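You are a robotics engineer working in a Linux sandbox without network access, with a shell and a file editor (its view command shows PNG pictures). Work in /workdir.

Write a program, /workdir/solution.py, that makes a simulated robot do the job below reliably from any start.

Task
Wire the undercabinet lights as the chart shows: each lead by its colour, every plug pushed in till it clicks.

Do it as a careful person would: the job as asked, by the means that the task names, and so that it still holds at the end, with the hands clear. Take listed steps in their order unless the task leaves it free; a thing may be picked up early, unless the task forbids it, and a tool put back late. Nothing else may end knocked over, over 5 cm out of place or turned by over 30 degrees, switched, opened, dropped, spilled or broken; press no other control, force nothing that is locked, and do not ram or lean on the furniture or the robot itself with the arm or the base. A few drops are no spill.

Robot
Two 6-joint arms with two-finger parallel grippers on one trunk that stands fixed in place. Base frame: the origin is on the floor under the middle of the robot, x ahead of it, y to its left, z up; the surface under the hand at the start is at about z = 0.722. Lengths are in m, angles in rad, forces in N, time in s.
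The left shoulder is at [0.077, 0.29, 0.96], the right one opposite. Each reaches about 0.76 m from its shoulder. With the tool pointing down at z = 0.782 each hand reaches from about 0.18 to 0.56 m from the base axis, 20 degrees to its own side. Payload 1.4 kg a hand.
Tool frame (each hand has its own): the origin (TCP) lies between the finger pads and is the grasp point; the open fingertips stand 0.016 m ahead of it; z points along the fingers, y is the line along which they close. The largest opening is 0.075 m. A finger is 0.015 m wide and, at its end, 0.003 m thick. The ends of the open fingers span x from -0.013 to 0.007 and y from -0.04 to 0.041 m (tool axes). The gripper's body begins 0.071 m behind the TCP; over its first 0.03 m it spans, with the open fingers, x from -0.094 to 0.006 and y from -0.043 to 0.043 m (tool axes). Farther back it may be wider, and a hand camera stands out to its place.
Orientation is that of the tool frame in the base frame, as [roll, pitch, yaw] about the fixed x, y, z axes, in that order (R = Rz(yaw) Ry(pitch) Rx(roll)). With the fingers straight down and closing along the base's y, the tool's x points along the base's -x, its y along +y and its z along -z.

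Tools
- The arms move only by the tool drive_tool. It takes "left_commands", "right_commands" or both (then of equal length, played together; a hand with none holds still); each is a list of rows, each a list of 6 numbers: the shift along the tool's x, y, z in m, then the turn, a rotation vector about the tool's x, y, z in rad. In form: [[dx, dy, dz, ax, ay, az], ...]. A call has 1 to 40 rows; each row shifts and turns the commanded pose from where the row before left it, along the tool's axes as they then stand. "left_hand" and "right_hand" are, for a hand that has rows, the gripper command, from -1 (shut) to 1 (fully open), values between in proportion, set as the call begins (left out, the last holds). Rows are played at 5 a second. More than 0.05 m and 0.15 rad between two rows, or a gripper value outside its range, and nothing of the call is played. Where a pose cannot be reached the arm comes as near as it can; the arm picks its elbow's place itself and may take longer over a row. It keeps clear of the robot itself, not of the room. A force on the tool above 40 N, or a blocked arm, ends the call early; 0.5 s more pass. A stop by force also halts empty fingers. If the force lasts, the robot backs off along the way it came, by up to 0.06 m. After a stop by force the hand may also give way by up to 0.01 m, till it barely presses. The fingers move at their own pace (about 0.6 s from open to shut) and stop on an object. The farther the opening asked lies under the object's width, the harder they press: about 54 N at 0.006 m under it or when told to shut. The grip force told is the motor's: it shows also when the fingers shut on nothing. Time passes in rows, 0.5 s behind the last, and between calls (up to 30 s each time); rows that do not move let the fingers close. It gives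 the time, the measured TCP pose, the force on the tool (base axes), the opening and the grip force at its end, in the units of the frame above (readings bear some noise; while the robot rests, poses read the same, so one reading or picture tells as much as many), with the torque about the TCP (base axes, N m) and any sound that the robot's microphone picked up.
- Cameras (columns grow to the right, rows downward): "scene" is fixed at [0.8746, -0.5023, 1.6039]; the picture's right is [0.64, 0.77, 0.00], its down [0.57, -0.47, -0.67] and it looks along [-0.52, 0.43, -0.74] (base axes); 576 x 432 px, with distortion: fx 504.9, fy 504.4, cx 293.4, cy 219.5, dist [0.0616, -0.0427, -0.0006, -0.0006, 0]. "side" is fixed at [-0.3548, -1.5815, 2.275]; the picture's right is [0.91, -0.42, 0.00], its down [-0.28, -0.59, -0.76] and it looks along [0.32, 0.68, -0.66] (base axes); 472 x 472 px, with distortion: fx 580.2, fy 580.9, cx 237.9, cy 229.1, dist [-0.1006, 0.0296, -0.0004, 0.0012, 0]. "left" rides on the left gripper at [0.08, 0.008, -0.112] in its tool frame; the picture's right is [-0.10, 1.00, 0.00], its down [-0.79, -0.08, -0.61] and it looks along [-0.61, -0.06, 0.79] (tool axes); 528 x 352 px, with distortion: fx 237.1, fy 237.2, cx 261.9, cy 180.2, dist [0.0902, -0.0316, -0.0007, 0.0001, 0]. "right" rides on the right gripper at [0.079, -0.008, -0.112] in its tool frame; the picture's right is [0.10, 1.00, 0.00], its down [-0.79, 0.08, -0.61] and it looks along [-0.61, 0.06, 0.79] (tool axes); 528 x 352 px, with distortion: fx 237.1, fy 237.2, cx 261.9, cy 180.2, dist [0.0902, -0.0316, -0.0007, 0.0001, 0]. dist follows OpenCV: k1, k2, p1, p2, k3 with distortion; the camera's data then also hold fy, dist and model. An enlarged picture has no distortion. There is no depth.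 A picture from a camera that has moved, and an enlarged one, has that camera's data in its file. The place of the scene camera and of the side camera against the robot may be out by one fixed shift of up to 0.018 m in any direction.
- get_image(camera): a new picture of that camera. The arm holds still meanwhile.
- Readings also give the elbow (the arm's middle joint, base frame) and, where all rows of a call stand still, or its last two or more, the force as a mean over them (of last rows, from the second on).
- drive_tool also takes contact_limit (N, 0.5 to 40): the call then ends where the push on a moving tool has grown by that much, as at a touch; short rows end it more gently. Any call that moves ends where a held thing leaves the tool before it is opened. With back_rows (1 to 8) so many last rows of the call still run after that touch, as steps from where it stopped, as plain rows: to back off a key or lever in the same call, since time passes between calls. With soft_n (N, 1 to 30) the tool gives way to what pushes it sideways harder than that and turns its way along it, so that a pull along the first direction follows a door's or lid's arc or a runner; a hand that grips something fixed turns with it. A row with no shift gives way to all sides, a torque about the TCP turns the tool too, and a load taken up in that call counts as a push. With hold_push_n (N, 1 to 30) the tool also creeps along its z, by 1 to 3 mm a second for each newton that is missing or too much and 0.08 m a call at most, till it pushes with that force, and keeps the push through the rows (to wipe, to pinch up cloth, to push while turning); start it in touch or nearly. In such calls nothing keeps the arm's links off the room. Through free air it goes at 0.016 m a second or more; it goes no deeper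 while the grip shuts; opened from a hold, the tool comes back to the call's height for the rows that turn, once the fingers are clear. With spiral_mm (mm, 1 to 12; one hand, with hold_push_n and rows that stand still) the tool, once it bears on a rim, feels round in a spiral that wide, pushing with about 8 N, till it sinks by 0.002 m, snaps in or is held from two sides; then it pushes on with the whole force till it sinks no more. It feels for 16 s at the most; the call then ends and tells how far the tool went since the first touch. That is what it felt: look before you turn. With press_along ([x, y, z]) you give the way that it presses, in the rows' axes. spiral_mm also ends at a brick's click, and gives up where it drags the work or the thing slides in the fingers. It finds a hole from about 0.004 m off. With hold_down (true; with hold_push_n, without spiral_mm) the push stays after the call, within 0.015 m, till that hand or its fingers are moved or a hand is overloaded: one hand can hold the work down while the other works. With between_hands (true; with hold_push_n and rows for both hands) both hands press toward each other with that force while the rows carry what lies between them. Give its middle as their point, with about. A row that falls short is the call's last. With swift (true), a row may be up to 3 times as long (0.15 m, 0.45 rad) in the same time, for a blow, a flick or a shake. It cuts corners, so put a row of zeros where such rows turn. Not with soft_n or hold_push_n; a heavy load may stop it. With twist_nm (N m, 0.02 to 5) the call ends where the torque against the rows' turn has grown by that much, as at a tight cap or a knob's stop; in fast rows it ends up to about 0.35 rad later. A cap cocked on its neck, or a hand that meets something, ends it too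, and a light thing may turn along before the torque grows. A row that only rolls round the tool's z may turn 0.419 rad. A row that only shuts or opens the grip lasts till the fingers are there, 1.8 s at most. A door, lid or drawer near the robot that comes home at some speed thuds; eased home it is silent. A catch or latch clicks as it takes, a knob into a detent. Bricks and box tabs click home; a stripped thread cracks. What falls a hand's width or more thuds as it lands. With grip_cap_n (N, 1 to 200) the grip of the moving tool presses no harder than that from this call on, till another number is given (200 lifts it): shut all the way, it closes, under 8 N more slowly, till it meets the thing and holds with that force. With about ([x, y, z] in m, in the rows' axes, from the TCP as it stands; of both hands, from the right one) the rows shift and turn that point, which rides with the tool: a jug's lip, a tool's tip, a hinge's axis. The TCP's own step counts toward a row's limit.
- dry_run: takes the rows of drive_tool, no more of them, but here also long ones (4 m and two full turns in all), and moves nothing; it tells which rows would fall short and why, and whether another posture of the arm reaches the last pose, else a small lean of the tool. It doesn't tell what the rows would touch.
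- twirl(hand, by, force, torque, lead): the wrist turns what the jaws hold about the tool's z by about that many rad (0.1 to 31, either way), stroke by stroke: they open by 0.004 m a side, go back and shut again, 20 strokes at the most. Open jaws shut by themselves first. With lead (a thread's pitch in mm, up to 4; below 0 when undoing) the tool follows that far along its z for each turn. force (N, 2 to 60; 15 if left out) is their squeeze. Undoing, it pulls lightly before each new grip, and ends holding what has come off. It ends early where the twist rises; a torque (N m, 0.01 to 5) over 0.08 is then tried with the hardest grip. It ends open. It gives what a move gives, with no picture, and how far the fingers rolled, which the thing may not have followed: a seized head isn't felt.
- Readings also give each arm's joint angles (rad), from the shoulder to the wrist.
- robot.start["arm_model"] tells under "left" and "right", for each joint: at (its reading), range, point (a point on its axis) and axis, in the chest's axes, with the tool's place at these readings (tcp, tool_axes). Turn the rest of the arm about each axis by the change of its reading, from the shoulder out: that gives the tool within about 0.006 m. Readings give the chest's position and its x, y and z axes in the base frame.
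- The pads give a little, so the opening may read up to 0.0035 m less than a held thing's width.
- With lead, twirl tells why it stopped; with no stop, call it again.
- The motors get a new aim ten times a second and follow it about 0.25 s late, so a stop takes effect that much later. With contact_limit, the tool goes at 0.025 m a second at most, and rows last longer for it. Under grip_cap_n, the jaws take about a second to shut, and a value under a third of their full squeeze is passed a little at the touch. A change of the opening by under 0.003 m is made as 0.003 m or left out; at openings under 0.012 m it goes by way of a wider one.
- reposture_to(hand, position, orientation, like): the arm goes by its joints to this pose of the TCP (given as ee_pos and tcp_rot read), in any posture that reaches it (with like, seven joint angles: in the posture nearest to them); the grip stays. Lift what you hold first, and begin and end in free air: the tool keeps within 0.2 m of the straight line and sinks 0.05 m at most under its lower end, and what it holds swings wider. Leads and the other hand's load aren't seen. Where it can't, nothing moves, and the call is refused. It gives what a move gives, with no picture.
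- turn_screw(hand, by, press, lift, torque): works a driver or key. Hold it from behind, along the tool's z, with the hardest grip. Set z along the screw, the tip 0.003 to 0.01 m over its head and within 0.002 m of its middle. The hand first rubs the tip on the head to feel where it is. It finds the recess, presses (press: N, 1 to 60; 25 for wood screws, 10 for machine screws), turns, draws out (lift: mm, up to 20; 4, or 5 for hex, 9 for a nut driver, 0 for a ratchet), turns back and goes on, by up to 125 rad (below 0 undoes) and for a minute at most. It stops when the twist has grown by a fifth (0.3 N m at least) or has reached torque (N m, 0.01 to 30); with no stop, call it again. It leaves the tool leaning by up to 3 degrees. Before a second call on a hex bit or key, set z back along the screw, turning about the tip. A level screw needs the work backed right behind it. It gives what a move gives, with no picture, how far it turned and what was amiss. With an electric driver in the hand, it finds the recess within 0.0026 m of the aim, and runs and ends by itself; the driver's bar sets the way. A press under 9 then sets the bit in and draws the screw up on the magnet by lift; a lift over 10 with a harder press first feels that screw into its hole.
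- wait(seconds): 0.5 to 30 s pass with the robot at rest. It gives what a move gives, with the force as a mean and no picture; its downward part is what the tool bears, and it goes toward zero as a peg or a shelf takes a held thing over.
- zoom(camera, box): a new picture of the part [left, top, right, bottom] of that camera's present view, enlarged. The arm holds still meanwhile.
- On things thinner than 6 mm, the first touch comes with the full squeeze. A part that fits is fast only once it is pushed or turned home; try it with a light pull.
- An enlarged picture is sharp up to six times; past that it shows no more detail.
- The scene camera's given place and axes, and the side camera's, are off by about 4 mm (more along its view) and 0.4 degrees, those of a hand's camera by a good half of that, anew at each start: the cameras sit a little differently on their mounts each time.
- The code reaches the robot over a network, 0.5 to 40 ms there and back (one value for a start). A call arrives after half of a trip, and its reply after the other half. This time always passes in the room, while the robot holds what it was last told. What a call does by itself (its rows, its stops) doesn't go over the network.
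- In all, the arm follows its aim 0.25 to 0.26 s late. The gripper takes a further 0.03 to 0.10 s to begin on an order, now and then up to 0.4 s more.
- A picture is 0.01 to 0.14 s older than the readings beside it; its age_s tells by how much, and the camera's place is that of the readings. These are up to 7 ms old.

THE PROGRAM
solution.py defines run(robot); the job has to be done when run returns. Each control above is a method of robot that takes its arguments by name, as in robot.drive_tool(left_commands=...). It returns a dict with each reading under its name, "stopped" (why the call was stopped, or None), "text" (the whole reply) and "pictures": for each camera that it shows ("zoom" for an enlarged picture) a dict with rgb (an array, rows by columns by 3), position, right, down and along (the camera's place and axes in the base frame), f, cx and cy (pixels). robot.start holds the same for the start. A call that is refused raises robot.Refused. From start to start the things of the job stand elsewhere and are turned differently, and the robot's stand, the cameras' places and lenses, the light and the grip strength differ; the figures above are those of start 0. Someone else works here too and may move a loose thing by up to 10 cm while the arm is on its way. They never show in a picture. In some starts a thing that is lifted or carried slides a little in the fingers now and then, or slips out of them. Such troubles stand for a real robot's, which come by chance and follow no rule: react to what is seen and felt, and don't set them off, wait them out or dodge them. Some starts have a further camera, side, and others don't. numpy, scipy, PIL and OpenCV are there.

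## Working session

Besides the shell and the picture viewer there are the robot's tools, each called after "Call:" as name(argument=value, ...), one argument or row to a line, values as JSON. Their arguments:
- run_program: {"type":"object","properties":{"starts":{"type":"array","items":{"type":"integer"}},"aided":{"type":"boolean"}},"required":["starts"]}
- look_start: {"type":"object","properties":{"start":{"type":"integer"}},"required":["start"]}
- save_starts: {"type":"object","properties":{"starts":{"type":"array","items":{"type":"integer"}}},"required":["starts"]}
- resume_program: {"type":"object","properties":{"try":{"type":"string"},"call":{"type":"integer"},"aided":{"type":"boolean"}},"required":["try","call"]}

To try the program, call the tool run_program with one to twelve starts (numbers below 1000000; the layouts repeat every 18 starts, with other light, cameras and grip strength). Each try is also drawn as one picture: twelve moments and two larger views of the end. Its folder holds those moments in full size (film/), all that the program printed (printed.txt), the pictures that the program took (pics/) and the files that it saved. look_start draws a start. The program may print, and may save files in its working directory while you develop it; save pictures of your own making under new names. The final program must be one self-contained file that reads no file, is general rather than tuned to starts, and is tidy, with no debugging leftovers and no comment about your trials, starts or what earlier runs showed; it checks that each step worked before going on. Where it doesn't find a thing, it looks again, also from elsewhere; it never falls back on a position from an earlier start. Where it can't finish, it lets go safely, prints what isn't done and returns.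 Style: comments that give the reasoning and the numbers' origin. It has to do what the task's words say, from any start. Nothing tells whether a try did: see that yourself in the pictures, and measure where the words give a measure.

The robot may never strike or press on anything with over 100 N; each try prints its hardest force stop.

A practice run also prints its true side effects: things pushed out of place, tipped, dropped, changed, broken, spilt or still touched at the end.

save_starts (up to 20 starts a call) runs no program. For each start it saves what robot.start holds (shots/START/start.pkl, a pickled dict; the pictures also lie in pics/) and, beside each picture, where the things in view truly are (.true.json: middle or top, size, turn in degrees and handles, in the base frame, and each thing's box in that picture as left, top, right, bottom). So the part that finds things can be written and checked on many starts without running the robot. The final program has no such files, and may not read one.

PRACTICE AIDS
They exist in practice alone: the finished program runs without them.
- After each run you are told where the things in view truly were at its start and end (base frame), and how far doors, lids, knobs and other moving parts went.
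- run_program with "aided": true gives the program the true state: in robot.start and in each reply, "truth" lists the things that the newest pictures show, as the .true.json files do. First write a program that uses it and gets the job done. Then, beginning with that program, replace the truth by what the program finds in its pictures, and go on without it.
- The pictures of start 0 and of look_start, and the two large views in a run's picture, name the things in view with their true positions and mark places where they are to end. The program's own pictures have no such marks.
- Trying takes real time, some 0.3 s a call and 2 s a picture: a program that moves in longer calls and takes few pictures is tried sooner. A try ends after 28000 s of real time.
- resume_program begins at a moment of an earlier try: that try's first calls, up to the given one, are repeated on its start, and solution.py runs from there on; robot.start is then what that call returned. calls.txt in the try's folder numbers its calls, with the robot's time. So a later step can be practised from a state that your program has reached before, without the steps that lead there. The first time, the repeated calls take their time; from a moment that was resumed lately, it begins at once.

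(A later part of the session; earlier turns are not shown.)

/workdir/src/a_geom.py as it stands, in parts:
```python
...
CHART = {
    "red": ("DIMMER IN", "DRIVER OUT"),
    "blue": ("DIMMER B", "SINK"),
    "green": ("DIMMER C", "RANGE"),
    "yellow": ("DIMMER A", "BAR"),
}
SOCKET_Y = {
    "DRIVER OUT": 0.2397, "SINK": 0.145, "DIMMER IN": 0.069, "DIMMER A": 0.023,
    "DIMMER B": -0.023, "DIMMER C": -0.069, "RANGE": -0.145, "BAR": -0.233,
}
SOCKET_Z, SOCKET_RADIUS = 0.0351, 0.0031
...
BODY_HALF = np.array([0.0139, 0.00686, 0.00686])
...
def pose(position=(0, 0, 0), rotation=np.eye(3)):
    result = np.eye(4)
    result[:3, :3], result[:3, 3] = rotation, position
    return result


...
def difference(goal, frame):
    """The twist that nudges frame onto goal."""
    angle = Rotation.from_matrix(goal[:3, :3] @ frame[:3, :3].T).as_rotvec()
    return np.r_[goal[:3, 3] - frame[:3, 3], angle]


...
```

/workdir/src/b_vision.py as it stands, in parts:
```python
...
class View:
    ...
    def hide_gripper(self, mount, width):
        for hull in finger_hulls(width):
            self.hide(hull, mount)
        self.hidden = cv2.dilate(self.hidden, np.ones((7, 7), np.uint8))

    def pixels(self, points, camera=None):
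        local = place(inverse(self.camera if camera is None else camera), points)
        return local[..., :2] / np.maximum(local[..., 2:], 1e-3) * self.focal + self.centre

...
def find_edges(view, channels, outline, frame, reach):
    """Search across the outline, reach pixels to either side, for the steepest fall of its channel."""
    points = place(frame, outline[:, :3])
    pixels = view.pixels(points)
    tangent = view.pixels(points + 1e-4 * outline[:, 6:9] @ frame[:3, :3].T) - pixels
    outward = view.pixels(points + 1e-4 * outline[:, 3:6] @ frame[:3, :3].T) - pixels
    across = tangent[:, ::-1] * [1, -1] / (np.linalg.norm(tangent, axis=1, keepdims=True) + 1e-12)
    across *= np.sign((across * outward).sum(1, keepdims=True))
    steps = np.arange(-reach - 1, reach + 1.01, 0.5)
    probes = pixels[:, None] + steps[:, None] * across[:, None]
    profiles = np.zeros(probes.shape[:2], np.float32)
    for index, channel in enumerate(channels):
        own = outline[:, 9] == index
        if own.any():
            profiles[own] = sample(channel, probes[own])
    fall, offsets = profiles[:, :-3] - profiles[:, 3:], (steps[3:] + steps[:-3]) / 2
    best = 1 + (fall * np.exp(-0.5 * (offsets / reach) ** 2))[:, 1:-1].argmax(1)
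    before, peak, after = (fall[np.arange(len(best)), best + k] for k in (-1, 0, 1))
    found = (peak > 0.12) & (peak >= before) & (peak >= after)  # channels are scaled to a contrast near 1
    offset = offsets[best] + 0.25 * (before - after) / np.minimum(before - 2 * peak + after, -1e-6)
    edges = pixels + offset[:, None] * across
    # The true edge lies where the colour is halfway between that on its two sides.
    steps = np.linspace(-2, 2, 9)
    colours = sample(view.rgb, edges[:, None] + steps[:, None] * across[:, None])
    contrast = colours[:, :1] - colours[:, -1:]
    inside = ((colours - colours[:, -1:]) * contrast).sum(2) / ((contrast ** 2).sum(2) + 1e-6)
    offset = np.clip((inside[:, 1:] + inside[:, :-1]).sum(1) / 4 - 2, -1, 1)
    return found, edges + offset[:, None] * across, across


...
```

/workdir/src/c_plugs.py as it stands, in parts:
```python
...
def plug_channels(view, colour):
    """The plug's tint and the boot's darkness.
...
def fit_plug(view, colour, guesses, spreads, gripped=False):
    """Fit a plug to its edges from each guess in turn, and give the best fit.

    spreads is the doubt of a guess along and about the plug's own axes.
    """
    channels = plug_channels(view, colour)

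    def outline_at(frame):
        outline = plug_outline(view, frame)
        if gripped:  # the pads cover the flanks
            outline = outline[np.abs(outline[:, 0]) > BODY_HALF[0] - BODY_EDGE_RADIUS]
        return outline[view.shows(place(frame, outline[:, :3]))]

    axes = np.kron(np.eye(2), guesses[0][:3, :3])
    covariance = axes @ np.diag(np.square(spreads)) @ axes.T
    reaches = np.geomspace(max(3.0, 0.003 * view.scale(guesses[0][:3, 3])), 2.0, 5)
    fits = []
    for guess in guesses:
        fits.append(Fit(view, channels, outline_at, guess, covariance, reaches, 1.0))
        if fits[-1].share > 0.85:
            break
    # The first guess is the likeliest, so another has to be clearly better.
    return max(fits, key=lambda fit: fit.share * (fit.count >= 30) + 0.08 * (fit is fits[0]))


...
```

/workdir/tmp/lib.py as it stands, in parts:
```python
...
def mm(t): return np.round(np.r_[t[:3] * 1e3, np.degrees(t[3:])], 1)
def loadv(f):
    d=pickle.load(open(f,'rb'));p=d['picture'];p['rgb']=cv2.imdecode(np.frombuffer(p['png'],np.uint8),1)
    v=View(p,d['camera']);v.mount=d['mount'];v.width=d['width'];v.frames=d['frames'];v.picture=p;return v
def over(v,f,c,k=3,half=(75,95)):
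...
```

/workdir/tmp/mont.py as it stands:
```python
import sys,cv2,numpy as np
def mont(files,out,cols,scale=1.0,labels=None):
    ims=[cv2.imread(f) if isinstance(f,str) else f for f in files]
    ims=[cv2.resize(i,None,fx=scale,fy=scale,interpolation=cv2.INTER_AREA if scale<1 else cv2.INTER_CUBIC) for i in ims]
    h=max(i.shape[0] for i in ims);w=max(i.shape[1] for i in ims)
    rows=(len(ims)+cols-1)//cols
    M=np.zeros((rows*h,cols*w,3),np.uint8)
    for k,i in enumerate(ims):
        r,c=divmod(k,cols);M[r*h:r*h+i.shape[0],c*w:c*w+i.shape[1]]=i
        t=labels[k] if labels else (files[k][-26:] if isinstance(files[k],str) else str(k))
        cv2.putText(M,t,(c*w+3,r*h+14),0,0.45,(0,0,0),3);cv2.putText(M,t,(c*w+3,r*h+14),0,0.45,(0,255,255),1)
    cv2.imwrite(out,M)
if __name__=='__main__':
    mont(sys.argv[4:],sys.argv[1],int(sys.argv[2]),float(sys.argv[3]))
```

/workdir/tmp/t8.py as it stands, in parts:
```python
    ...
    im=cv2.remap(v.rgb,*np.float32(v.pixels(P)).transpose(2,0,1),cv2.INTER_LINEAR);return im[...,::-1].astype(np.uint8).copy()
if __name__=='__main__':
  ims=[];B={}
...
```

View /workdir/tmp/m.jpg

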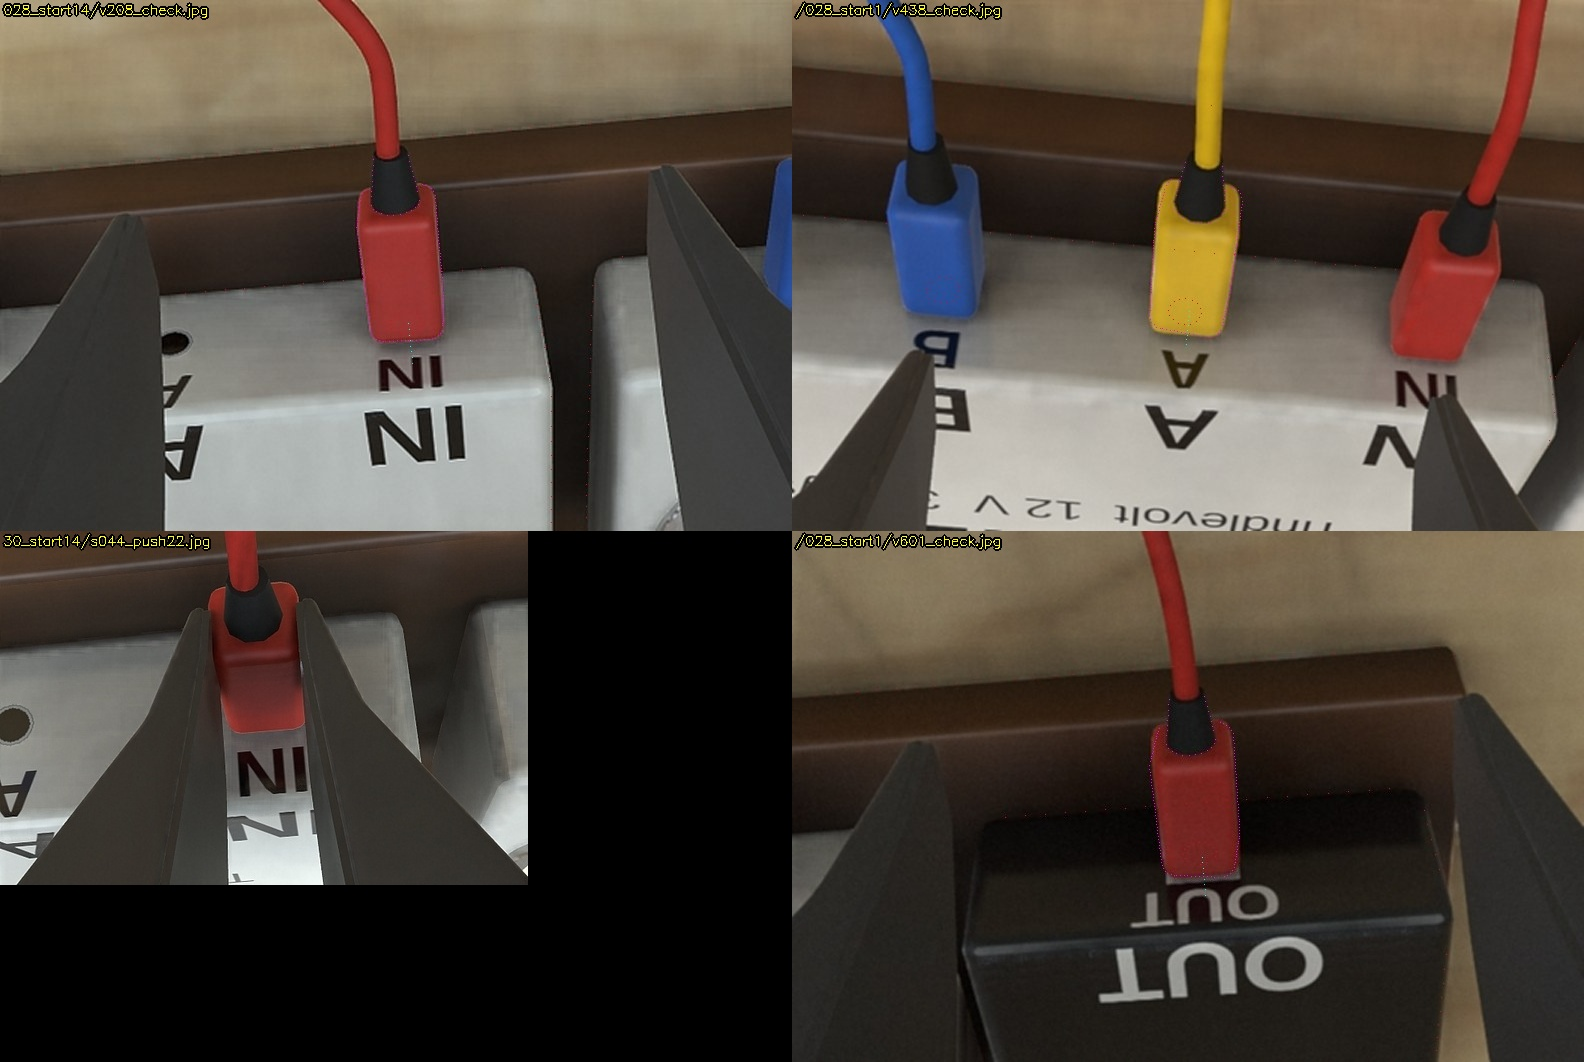

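```bash
cd /workdir && python3 tmp/mont.py tmp/m.jpg 3 0.7 runs/028_start7/s404_hang.jpg runs/028_start7/v412_survey.jpg runs/028_start7/v419_survey.jpg runs/028_start7/v426_survey.jpg runs/028_start7/v445_survey.jpg runs/028_start7/s449_trouble.jpg
```

```text
(no output)
```

View /workdir/tmp/m.jpg

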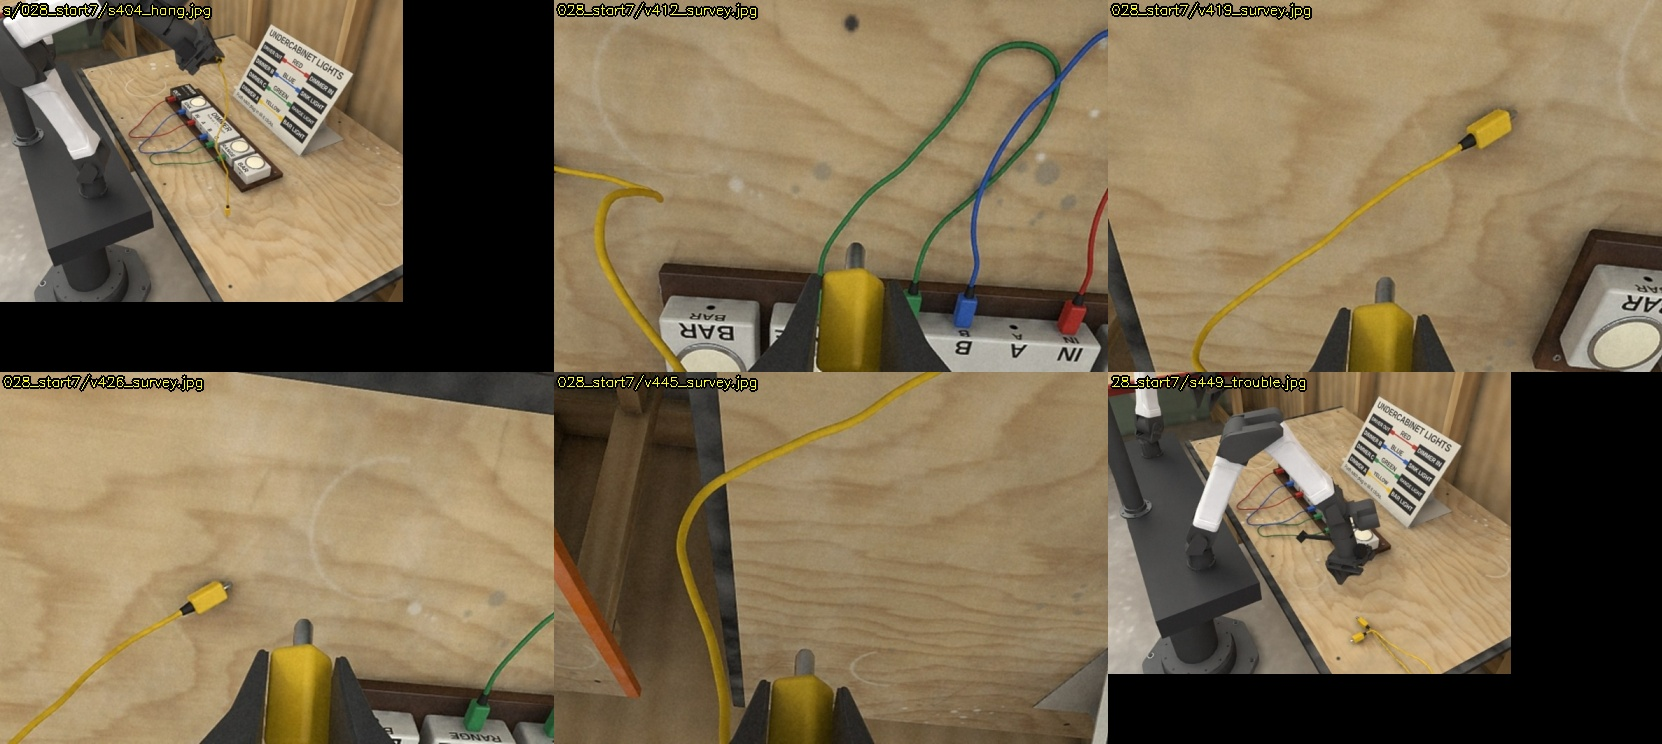

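```bash
cd /workdir && F='^\[[0-9]*\] \(learn \|push\|spot\|gate2\|touch\|hole\|rub\|edge roll\|inhand\|DEPTH\|INSPECT\)'; grep -v "$F" runs/028_start11/log.txt | cut -c1-210 | sed -n 10,32p; echo; grep -B6 -A6 STOPPED runs/028_start12/log.txt | cut -c1-250; echo; grep -B12 -A8 TROUBLE runs/028_start14/log.txt | grep -v "learn "| cut -c1-210
```

```text
[94] SURVEY blue [-99.8 227.5   7.3  46.5   1.8   0.4] truth [-15. -13.  36.  89.  90.] [-101.  237.    7.  137.   90.]
[102] closed 0.0129 [ 0.8  0.1 -0.2  0.2 -0.2 -0.2] [-2.4  0.1  1.5] 0.032
[127] SEATED SINK [-15.2   0.   -0.6   0.4   0.1   0. ] [ 2.  -1.9  0.8] 
[140] SURVEY red [  -2.7  448.8    7.3 -173.9    1.4   -0.8] [  -7.   490.4    7.4 -174.4    1.8    0.9] truth [ -8. 501.   7. -84.  90.] [ -4. 459.   7. -84.  90.]
[142] TROUBLE a place is out of the left arm's reach
[153] SURVEY red [  -2.3  448.8    7.3 -173.9    1.1   -1.1] [  -6.4  490.4    7.1 -174.3   -0.5    0.9] truth [ -8. 501.   7. -84.  90.] [ -4. 459.   7. -84.  90.]
[155] TROUBLE a place is out of the left arm's reach
[166] SURVEY red [  -2.9  449.     7.3 -173.9    1.5   -0.8] [ -11.9  490.    15.2 -174.6   35.9   -1.3] truth [ -8. 501.   7. -84.  90.] [ -4. 459.   7. -84.  90.]
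[166] BY CORD [  -2.9  449.     7.3 -173.9    1.5   -0.8]
[172] closed 0.002 [ 1.7 -0.6 -0.4  0.3 -0.1  0.2] [0.8 0.8 2. ] 0.032
[172] landing [-110.   400.     6.9  -29.3    0.     0. ] -1.0
[196] SURVEY red [-142.5  384.     9.   -94.3    2.4   75.1] truth [-180.  564.    7.  -96.   90.] [-144.  394.    8.   -5.   90.]
[205] closed 0.0133 [ 0.3 -0.5  0.1 -0.1  0.2 -0.2] [0.  0.  2.3] 0.032
[205] landing [-85.   40.    6.9 -87.5   0.    0. ] -1
[207] hang [-124.7  179.6  477.5   95.4   -8.1  -48.1] [-114.  247.   38. -157.    4.] [-120.  190.  472.    5.   89.]
[220] SURVEY red [ -93.5   48.7    8.3 -100.     4.7   -2.8] [-114.   253.6    8.2 -145.4    5.3    0.9] truth [-115.  263.    9.  -55.   84.] [ -95.   58.    8. -100.   86.]
[226] closed 0.0129 [-0.  -0.6 -0.4 -0.1 -0.   0.2] [3.  0.4 0.1] 0.022
[253] SEATED DIMMER IN [-15.1   0.1  -0.2   0.3   0.3  -0.4] [-1.3 -1.2  3.7] 
[265] SURVEY red [-123.3  257.6    7.8 -145.5   -3.6    0.3] truth [-124.  267.    7.  -56.   90.] [-15.  79.  36. -44.  90.]
[270] closed 0.0133 [-0.4 -1.1  0.1 -0.3  0.1  0.1] [2.8 3.  2.1] 0.032
[270] landing [-110.   250.     6.9   66.7    0.     0. ] 1.0
[282] SURVEY red [-135.3  265.8    7.4  104.1    1.2    2.5] truth [-137.  275.    7. -166.   90.] [-15.  79.  36. -69.  90.]
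[290] backing off 2.9 -3.3

[371] push 10 [-16.6  -0.5   0.9  -0.6  -0.1   0.3] [-17.9  -2.7   4.7] 
[372] push 12 [-15.7  -0.5   1.2  -0.6  -0.3   0.3] [-18.3  -2.2   2.8] 
[373] push 14 [-14.4  -0.7   1.9  -0.5  -0.4   0.3] [-17.7   0.5   2.2] 
[374] push 16 [-12.8  -0.3   2.4  -0.2  -0.6   0.3] [-20.8  -3.7  -0.8] 
[375] push 18 [-9.9 -0.2  2.2 -0.5 -0.7  0.1] [-22.   -3.5   4.2] heard: snap
[376] push 20 [-8.9 -0.4  2.1 -0.8 -0.3 -0. ] [-33.3  -5.2   9.4] 
[377] STOPPED stops so far: 1 / stopped in row 3 (right hand): the arm was blocked; the commanded pose is now the measured one
[377] push 22 [-13.5  -0.6   0.7  -0.9   0.8   0.3] [-3.2  1.1  1.6] stops so far: 1 / stopped in row 3 (right hand): the arm was blocked; the commanded pose is now the measured one
[378] learn 203 0.66 7.8 [-2.   0.6 -0.4 -0.1  0.1  0.2]
[378] SEATED RANGE [-15.6   0.    0.3  -1.1   0.9   0.4] [-3.2  1.1  1.6] stops so far: 1 / stopped in row 3 (right hand): the arm was blocked; the commanded pose is now the measured one
[382] learn 240 0.67 3.0 [-0.1 -0.1  0.2 -0.1 -0.   0.1]
[383] INSPECT RANGE [ 0.8  0.3  0.  -4.  -0.2 -0.2] 0.75 hole 0.0 truth [ -10. -143.   36.   90.   89.] [-12. -67.  36.  90.  90.]
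[385] learn 392 0.66 3.2 [ 0.6 -0.4 -0.2 -0.  -0.  -0.2]

[425] push 4 [-14.1  -0.8   0.2  -0.7  -0.2   0.1] [-2.8  2.5  5. ] 
[426] push 0 [-15.5  -0.1   0.   -0.6  -0.1   0.2] [0.8 0.9 0.9] 
[427] SEATED RANGE [-15.7   0.1  -0.1  -0.6  -0.1   0.2] [0.8 0.9 0.9] 
[432] INSPECT RANGE [ 0.4  0.4  0.1 -3.9 -0.8 -0.5] 0.67 hole 0.0 truth [ -15. -155.   36.   90.   90.] [-15. -79.  36.  99.  90.]
[439] spot yellow [   4. -472.  180.] [  -0.2 -470.9    8.5  178.5    5.4   -3.1] 78 0.56
[440] spot yellow [  -4. -430.    0.] [   1.1 -429.2    8.5   -1.8    5.6   -2.8] 68 0.61
[440] SURVEY yellow [   1.1 -429.2    8.5   -1.8    5.6   -2.8] [  -0.2 -470.9    8.5  178.5    5.4   -3.1] truth [   0. -440.    7.  -92.   90.] [  -1. -482.    7.  -92.   90.]
[442] spot yellow [   1.1 -429.2   -1.8] [   0.1 -427.3    7.5  177.4    1.6    2.1] 88 0.67
[442] TROUBLE no grip suits the yellow plug as it lies
[452] spot yellow [   0.  -472.    -7.5] [  -0.7 -470.8   11.7   -3.5   20.3   85.6] 54 0.41
[452] spot yellow [   0.  -472.    -7.5] [   0.4 -470.8    7.8   -2.     2.1    3.6] 52 0.41
[452] no plug at [   0.  -472.    -7.5]
[456] spot yellow [   4. -430.  180.] [   0.9 -429.2    7.8  178.5    2.5   -2.8] 88 0.66
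[457] spot yellow [   2. -472.  180.] [  -0.8 -470.9    7.9  178.2    2.2   -4.2] 87 0.64
```

```bash
cd /workdir && grep "spot\|no plug" runs/028_start14/log.txt | awk '{print $1,$3,$(NF-1),$NF}' | tr '\n' ';'; python3 tmp/mont.py tmp/m.jpg 3 0.7 runs/028_start14/v438_survey.jpg runs/028_start14/v439_spot.jpg runs/028_start14/v440_spot.jpg runs/028_start14/v442_spot.jpg runs/028_start14/v452_spot.jpg runs/028_start14/v456_spot.jpg
```

```text
[24] blue 130 0.92;[25] blue 137 0.96;[27] blue 140 1.0;[43] blue 135 0.98;[44] blue 148 0.99;[49] blue 143 0.95;[90] blue 137 0.99;[95] blue 149 0.99;[138] red 122 0.86;[139] red 103 0.73;[141] red 107 0.76;[160] red 101 0.78;[161] red 108 0.78;[166] red 122 0.87;[261] red 104 0.75;[266] red 108 0.72;[320] green 128 0.92;[324] green 125 0.88;[326] green 125 0.82;[341] green 118 0.91;[342] green 132 0.99;[347] green 126 0.9;[390] green 129 0.92;[395] green 131 0.87;[439] yellow 78 0.56;[440] yellow 68 0.61;[442] yellow 88 0.67;[452] yellow 54 0.41;[452] yellow 52 0.41;[452] plug -472. -7.5];[456] yellow 88 0.66;[457] yellow 87 0.64;[459] yellow 73 0.53;[478] yellow 97 0.68;[482] yellow 86 0.66;[484] yellow 101 0.72;[523] yellow 93 0.69;[528] yellow 104 0.69;
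```

View /workdir/tmp/m.jpg

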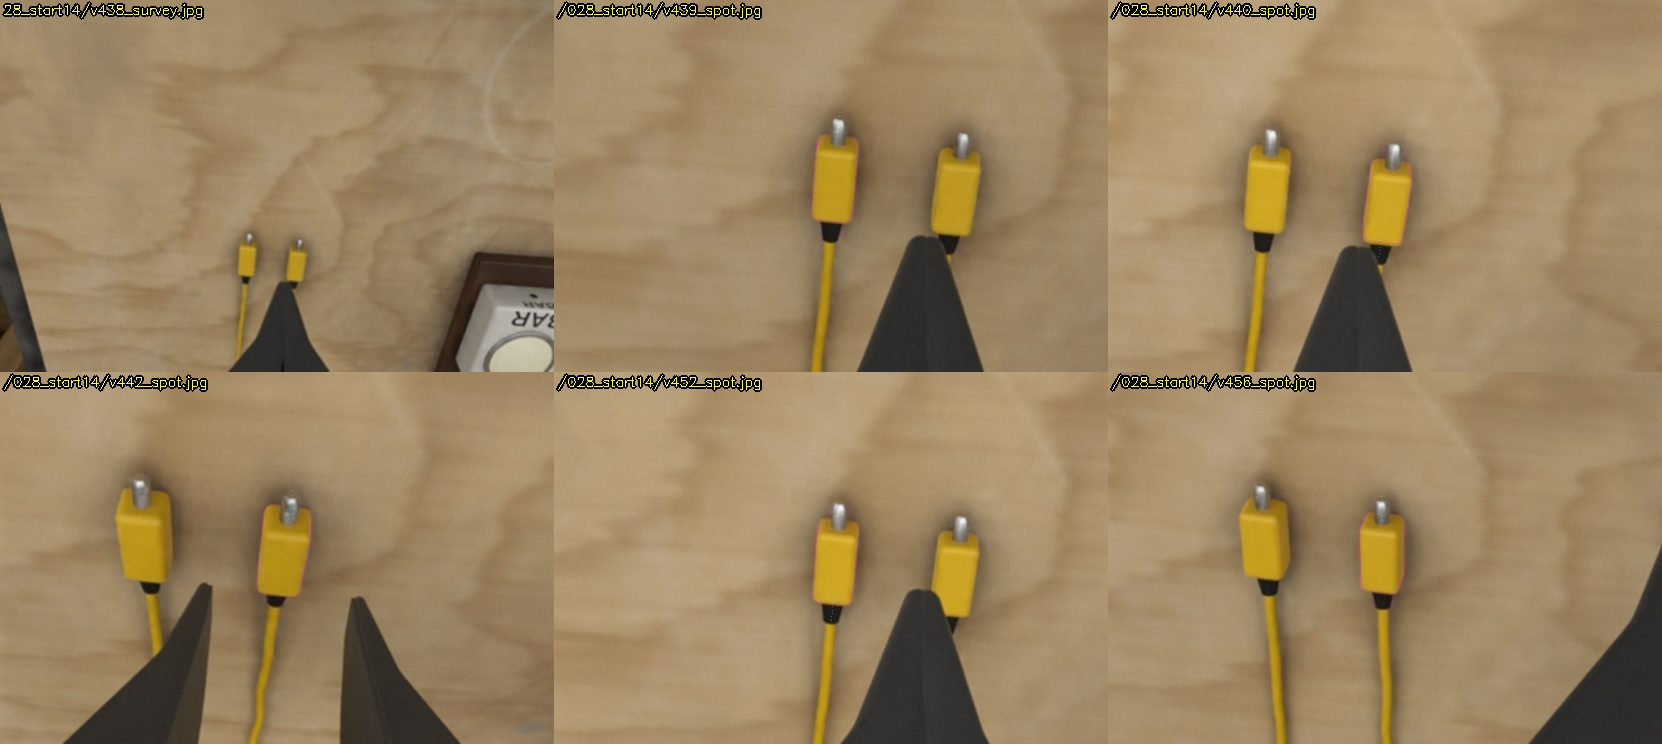

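```bash
cd /workdir && cat > tmp/t33.py <<'EOF'
exec(open('/workdir/tmp/lib.py').read())
ims=[]
for f,c in (('028_start14/v439_spot','yellow'),('028_start14/v459_spot','yellow'),('028_start14/v442_spot','yellow'),('028_start14/v139_spot','red'),('028_start14/v519_check','yellow'),('028_start14/v027_spot','blue')):
    v=loadv('/workdir/runs/'+f+'.pkl'); 
    im=over(v,v.frames[0],c,k=4,half=(45,65)); ims.append(cv2.copyMakeBorder(im,0,520-im.shape[0],0,360-im.shape[1],0))
    p=v.pixels(v.frames[0][:3,3]).astype(int)
    if c=='yellow': print(v.rgb[p[1],p[0]+10:p[0]+32].astype(int).T, plug_channels(v,c)[0][p[1],p[0]+10:p[0]+32].round(2))
cv2.imwrite('/workdir/tmp/m.jpg',np.hstack(ims))
EOF
python3 tmp/t33.py; for c in red blue green yellow; do grep -h "spot $c" runs/028_start*/log.txt | awk '{print $NF}' | sort -n | awk -v c=$c '{a[NR]=$1} END {print c, NR, a[1], a[int(NR*.05)], a[int(NR*.1)], a[int(NR*.25)], a[int(NR*.5)]}'; done; grep -h inhand runs/028_start*/log.txt | awk '{print $(NF-1)}' | sort -n | head -20 | tr '\n' ' '
```

```text
[[190 192 192 193 190 184 179 174 165 148 118  91  86  89  92  94  97 101 105 109 111 116]
 [152 154 154 155 152 146 142 138 131 118  93  70  68  70  74  75  77  80  84  88  89  92]
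 [ 27  29  30  31  29  26  25  27  31  37  37  34  42  48  51  52  54  55  59  62  63  65]] [0.98 0.98 0.97 0.97 0.97 0.98 0.98 0.97 0.96 0.92 0.84 0.69 0.3  0.05 0.01 0.   0.   0.04 0.   0.   0.   0.  ]
[[181 181 182 184 184 183 183 180 179 177 174 168 163 156 138 110  98  99 100 103 105 105]
 [146 145 146 147 147 146 146 144 142 139 137 133 129 124 110  86  76  79  80  82  83  84]
 [ 27  27  29  30  30  29  30  27  27  26  25  25  29  40  48  44  46  52  54  57  58  57]] [0.97 0.97 0.97 0.97 0.97 0.97 0.97 0.97 0.97 0.97 0.97 0.97 0.96 0.91 0.78 0.62 0.33 0.1  0.03 0.   0.   0.02]
[[180 180 179 178 179 179 177 178 176 175 173 170 168 161 152 133 115 110 113 113 114 114]
 [143 144 143 142 143 142 141 143 141 140 140 136 133 129 123 107  93  90  93  93  94  94]
 [ 23  23  23  23  24  24  24  26  26  26  27  28  32  40  51  55  57  61  67  69  70  69]] [0.98 0.98 0.98 0.98 0.98 0.98 0.98 0.97 0.97 0.97 0.97 0.97 0.96 0.92 0.82 0.61 0.27 0.   0.   0.   0.   0.  ]
[[170 170 170 172 173 174 176 175 174 175 175 172 166 159 155 149 143 132 101  60  33  29]
 [137 137 137 138 138 139 141 141 141 140 141 139 133 127 122 118 112 105  81  46  23  20]
 [ 26  26  25  26  26  27  27  27  28  27  28  28  25  22  22  24  29  38  34  18   9  13]] [0.99 0.99 0.99 0.99 0.99 0.99 0.99 0.99 0.99 0.99 0.99 0.99 0.99 0.99 0.99 0.98 0.97 0.94 0.89 0.89 0.85 0.47]
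red 105 0.53 0.62 0.66 0.73 0.76
blue 96 0.8 0.85 0.87 0.93 0.96
green 96 0.72 0.8 0.82 0.87 0.92
yellow 151 0.0 0.0 0.0 0.09 0.66
0.5 0.51 0.51 0.53 0.53 0.53 0.55 0.56 0.56 0.57 0.57 0.58 0.58 0.58 0.58 0.59 0.59 0.59 0.59 0.6 
```

View /workdir/tmp/m.jpg

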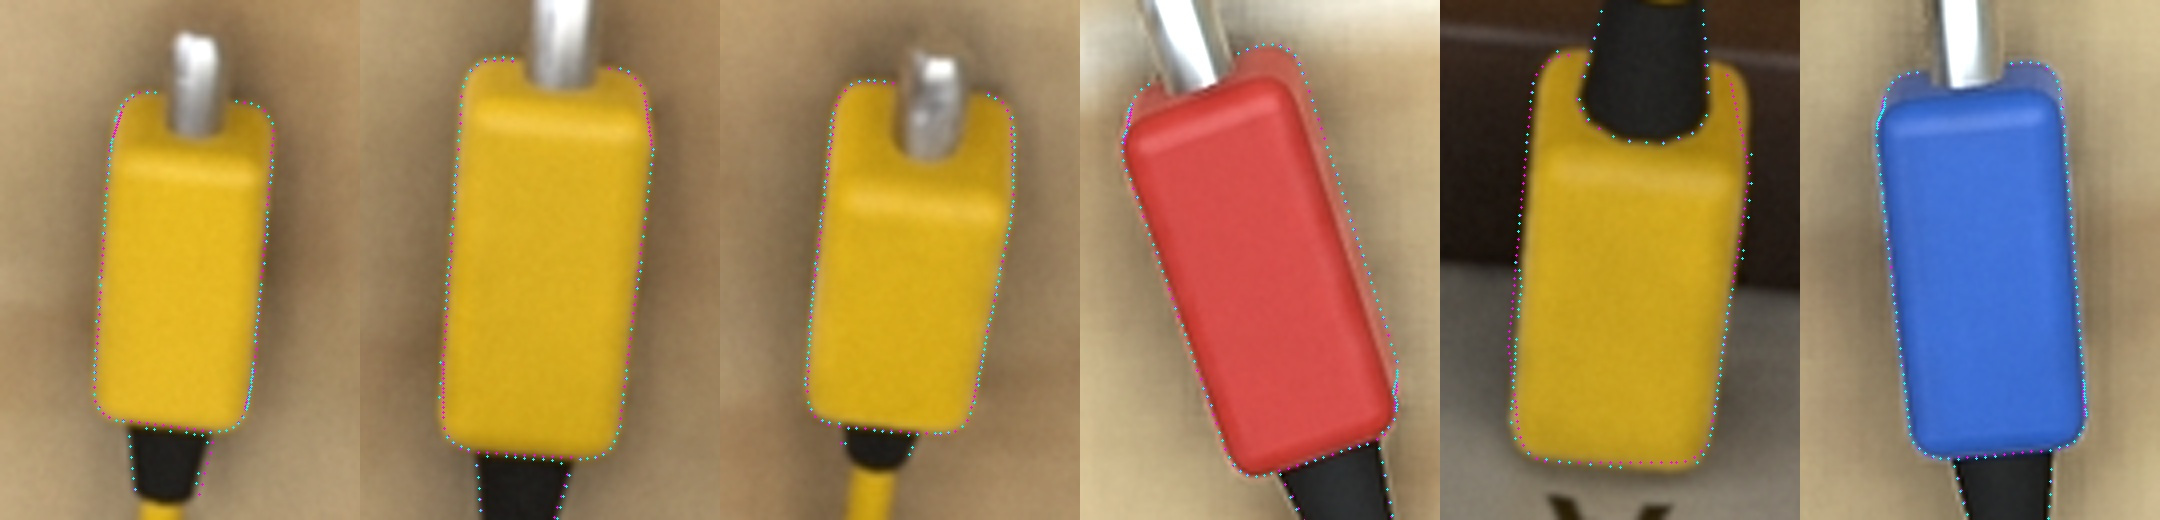

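```bash
cd /workdir && nproc && cat > tmp/t34.py <<'EOF'
exec(open('/workdir/tmp/lib.py').read())
import re,os
from multiprocessing import Pool
cv2.setNumThreads(1)
SEATED=-BODY_HALF[0]
COL={s:c for c in CHART for s in CHART[c]}
items=[]
for R in sorted(glob.glob('/workdir/runs/028_start*')):
    colour=None
    for l in open(R+'/log.txt'):
        m=re.match(r'\[(\d+)\] (\S+) (.*)',l)
        if not m: continue
        n,k,rest=int(m.group(1)),m.group(2),m.group(3)
        if k=='SURVEY': colour=rest.split()[0]
        if k=='spot' and float(rest.split()[-1])>0.5: items.append(('spot',rest.split()[0],R+'/v%03d_spot.pkl'%n,None))
        if k=='inhand': items.append(('held',colour,R+'/v%03d_held.pkl'%n,None))
        if k=='INSPECT':
            s=rest.split(' [')[0]; items.append(('check',COL[s],R+'/v%03d_check.pkl'%n,s))
src=open('/workdir/src/b_vision.py').read()+open('/workdir/src/c_plugs.py').read()
def work(it):
    kind,c,f,s=it; v=loadv(f); fr=v.frames[0]
    if kind=='spot':
        v.hide_gripper(v.mount,v.width)
        fit=fit_plug(v,c,[fr],(0.005,0.005,0.005,0.1,0.1,0.2)); z=fit.frame[2,3]-np.abs(fit.frame[2,:3])@BODY_HALF
        return fit.share,z*1e3 if abs(fr[2,3]-0.007)<0.0008 else np.nan,0,0
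    if kind=='held':
        fit=fit_plug(v,c,[fr],(0.002,0.001,0.002,0.01,0.08,0.01),True); d=mm(difference(fit.frame,fr))
        return fit.share,d[2],d[0],d[4]
    v.hide_gripper(v.mount,v.width)
    home=pose((SEATED,SOCKET_Y[s],SOCKET_Z))
    fit=fit_plug(v,c,[fr],(0.002,0.001,0.002,0.2,0.08,0.03)); d=mm(difference(fit.frame,home))
    return fit.share,d[2],d[0],d[4]
def evaluate(name,subs):
    s=src
    for a,b in subs:
        assert a in s,a
        s=s.replace(a,b)
    exec(s,globals())
    with Pool(8) as p: res=np.array(p.map(work,items))
    print('==',name)
    for kind in ('spot','held','check'):
        out=[]
        for c in CHART:
            r=res[[i[0]==kind and i[1]==c for i in items]]
            out.append('%s %.2f/%.2f z%+.1f±%.1f'%(c[0],np.percentile(r[:,0],3),np.median(r[:,0]),np.nanmean(r[:,1]),np.nanstd(r[:,1]))+('' if kind=='spot' else ' x%+.1f±%.1f t%+.1f'%(r[:,2].mean(),r[:,2].std(),r[:,3].mean())))
        print(kind,' | '.join(out))
    return res
wide=[("steps = np.linspace(-2, 2, 9)","steps = np.linspace(-3, 3, 13)"),(".sum(1) / 4 - 2, -1, 1)",".sum(1) / 4 - 3, -2, 2)")]
r3=[(", 2.0, 5)",", 3.0, 5)")]
if __name__=='__main__':
    evaluate('base',[])
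    evaluate('r3',r3)
    evaluate('wide r3',wide+r3)
    evaluate('tanh.5',[("/ 0.25)","/ 0.5)")])
    evaluate('tanh.5 wide r3',[("/ 0.25)","/ 0.5)")]+wide+r3)
EOF
time python3 tmp/t34.py
```

```text
2
== base
spot r 0.63/0.78 z+1.4±1.2 | b 0.88/0.96 z+1.0±1.2 | g 0.83/0.92 z-0.4±0.9 | y 0.57/0.71 z+2.2±1.4
held r 0.56/0.67 z+0.1±0.1 x-0.1±0.3 t+0.1 | b 0.56/0.66 z+0.1±0.2 x-0.2±0.5 t+0.1 | g 0.54/0.65 z+0.1±0.2 x-0.1±0.4 t+0.0 | y 0.56/0.65 z-0.0±0.3 x+0.1±0.5 t-0.0
check r 0.54/0.64 z+0.5±0.5 x+0.2±0.8 t-1.0 | b 0.66/0.77 z+1.6±0.3 x-0.7±0.4 t-0.7 | g 0.67/0.75 z+1.2±0.3 x-0.4±0.3 t-0.7 | y 0.46/0.59 z+0.8±0.4 x-0.3±0.6 t-0.8
== r3
spot r 0.81/0.89 z+1.7±1.4 | b 0.92/0.98 z+1.0±1.3 | g 0.88/0.96 z-0.5±1.0 | y 0.75/0.86 z+2.6±1.5
held r 0.64/0.71 z+0.1±0.2 x-0.1±0.3 t+0.1 | b 0.65/0.72 z+0.1±0.3 x-0.2±0.6 t+0.1 | g 0.59/0.72 z-0.0±0.3 x+0.0±0.6 t-0.0 | y 0.57/0.70 z-0.1±0.2 x+0.1±0.5 t-0.0
check r 0.67/0.75 z+1.7±0.8 x-0.8±0.9 t-0.6 | b 0.77/0.89 z+2.5±0.3 x-1.5±0.3 t-0.4 | g 0.79/0.84 z+1.9±0.3 x-1.1±0.3 t-0.5 | y 0.62/0.70 z+2.1±0.5 x-1.5±0.5 t-0.3
== wide r3
spot r 0.74/0.88 z+1.2±1.2 | b 0.90/0.97 z+0.7±1.1 | g 0.83/0.94 z-0.2±1.0 | y 0.67/0.81 z+0.7±0.9
held r 0.60/0.70 z-0.2±0.2 x+0.3±0.4 t-0.0 | b 0.63/0.72 z+0.1±0.3 x-0.1±0.6 t+0.1 | g 0.60/0.70 z+0.0±0.3 x-0.0±0.5 t-0.0 | y 0.57/0.67 z-0.2±0.4 x+0.5±0.8 t-0.1
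check r 0.63/0.79 z+2.0±0.4 x-1.1±0.5 t-0.4 | b 0.72/0.86 z+2.1±0.3 x-1.2±0.3 t-0.2 | g 0.73/0.79 z+1.6±0.2 x-0.7±0.2 t-0.7 | y 0.66/0.80 z+1.8±0.4 x-1.3±0.4 t+0.0
== tanh.5
spot r 0.76/0.90 z+0.4±1.2 | b 0.86/0.96 z+0.6±1.1 | g 0.74/0.90 z-0.7±1.0 | y 0.54/0.71 z+1.2±1.3
held r 0.58/0.67 z+0.0±0.2 x+0.0±0.3 t+0.0 | b 0.55/0.64 z+0.1±0.2 x-0.1±0.5 t+0.1 | g 0.51/0.60 z+0.1±0.2 x-0.1±0.3 t+0.0 | y 0.56/0.67 z-0.0±0.3 x+0.0±0.6 t+0.1
check r 0.55/0.64 z+0.6±0.4 x+0.2±0.6 t-0.9 | b 0.64/0.74 z+1.3±0.2 x-0.5±0.3 t-0.5 | g 0.63/0.72 z+0.8±0.3 x-0.2±0.3 t-0.6 | y 0.49/0.61 z+1.1±0.5 x-0.6±0.6 t-0.4
== tanh.5 wide r3
spot r 0.84/0.94 z+0.6±1.2 | b 0.88/0.97 z+0.5±1.1 | g 0.79/0.92 z-0.3±1.1 | y 0.66/0.80 z+0.1±1.0
held r 0.59/0.68 z-0.2±0.2 x+0.3±0.4 t-0.0 | b 0.63/0.71 z+0.1±0.3 x-0.1±0.6 t+0.1 | g 0.58/0.67 z+0.0±0.2 x-0.0±0.4 t-0.0 | y 0.59/0.70 z-0.1±0.4 x+0.3±0.9 t-0.1
check r 0.64/0.80 z+1.9±0.4 x-1.0±0.5 t-0.1 | b 0.72/0.83 z+1.8±0.3 x-1.0±0.3 t-0.1 | g 0.72/0.76 z+1.3±0.2 x-0.5±0.2 t-0.6 | y 0.70/0.79 z+1.7±0.4 x-1.2±0.3 t+0.0
real	0m54.837s
user	1m42.623s
sys	0m5.740s
```

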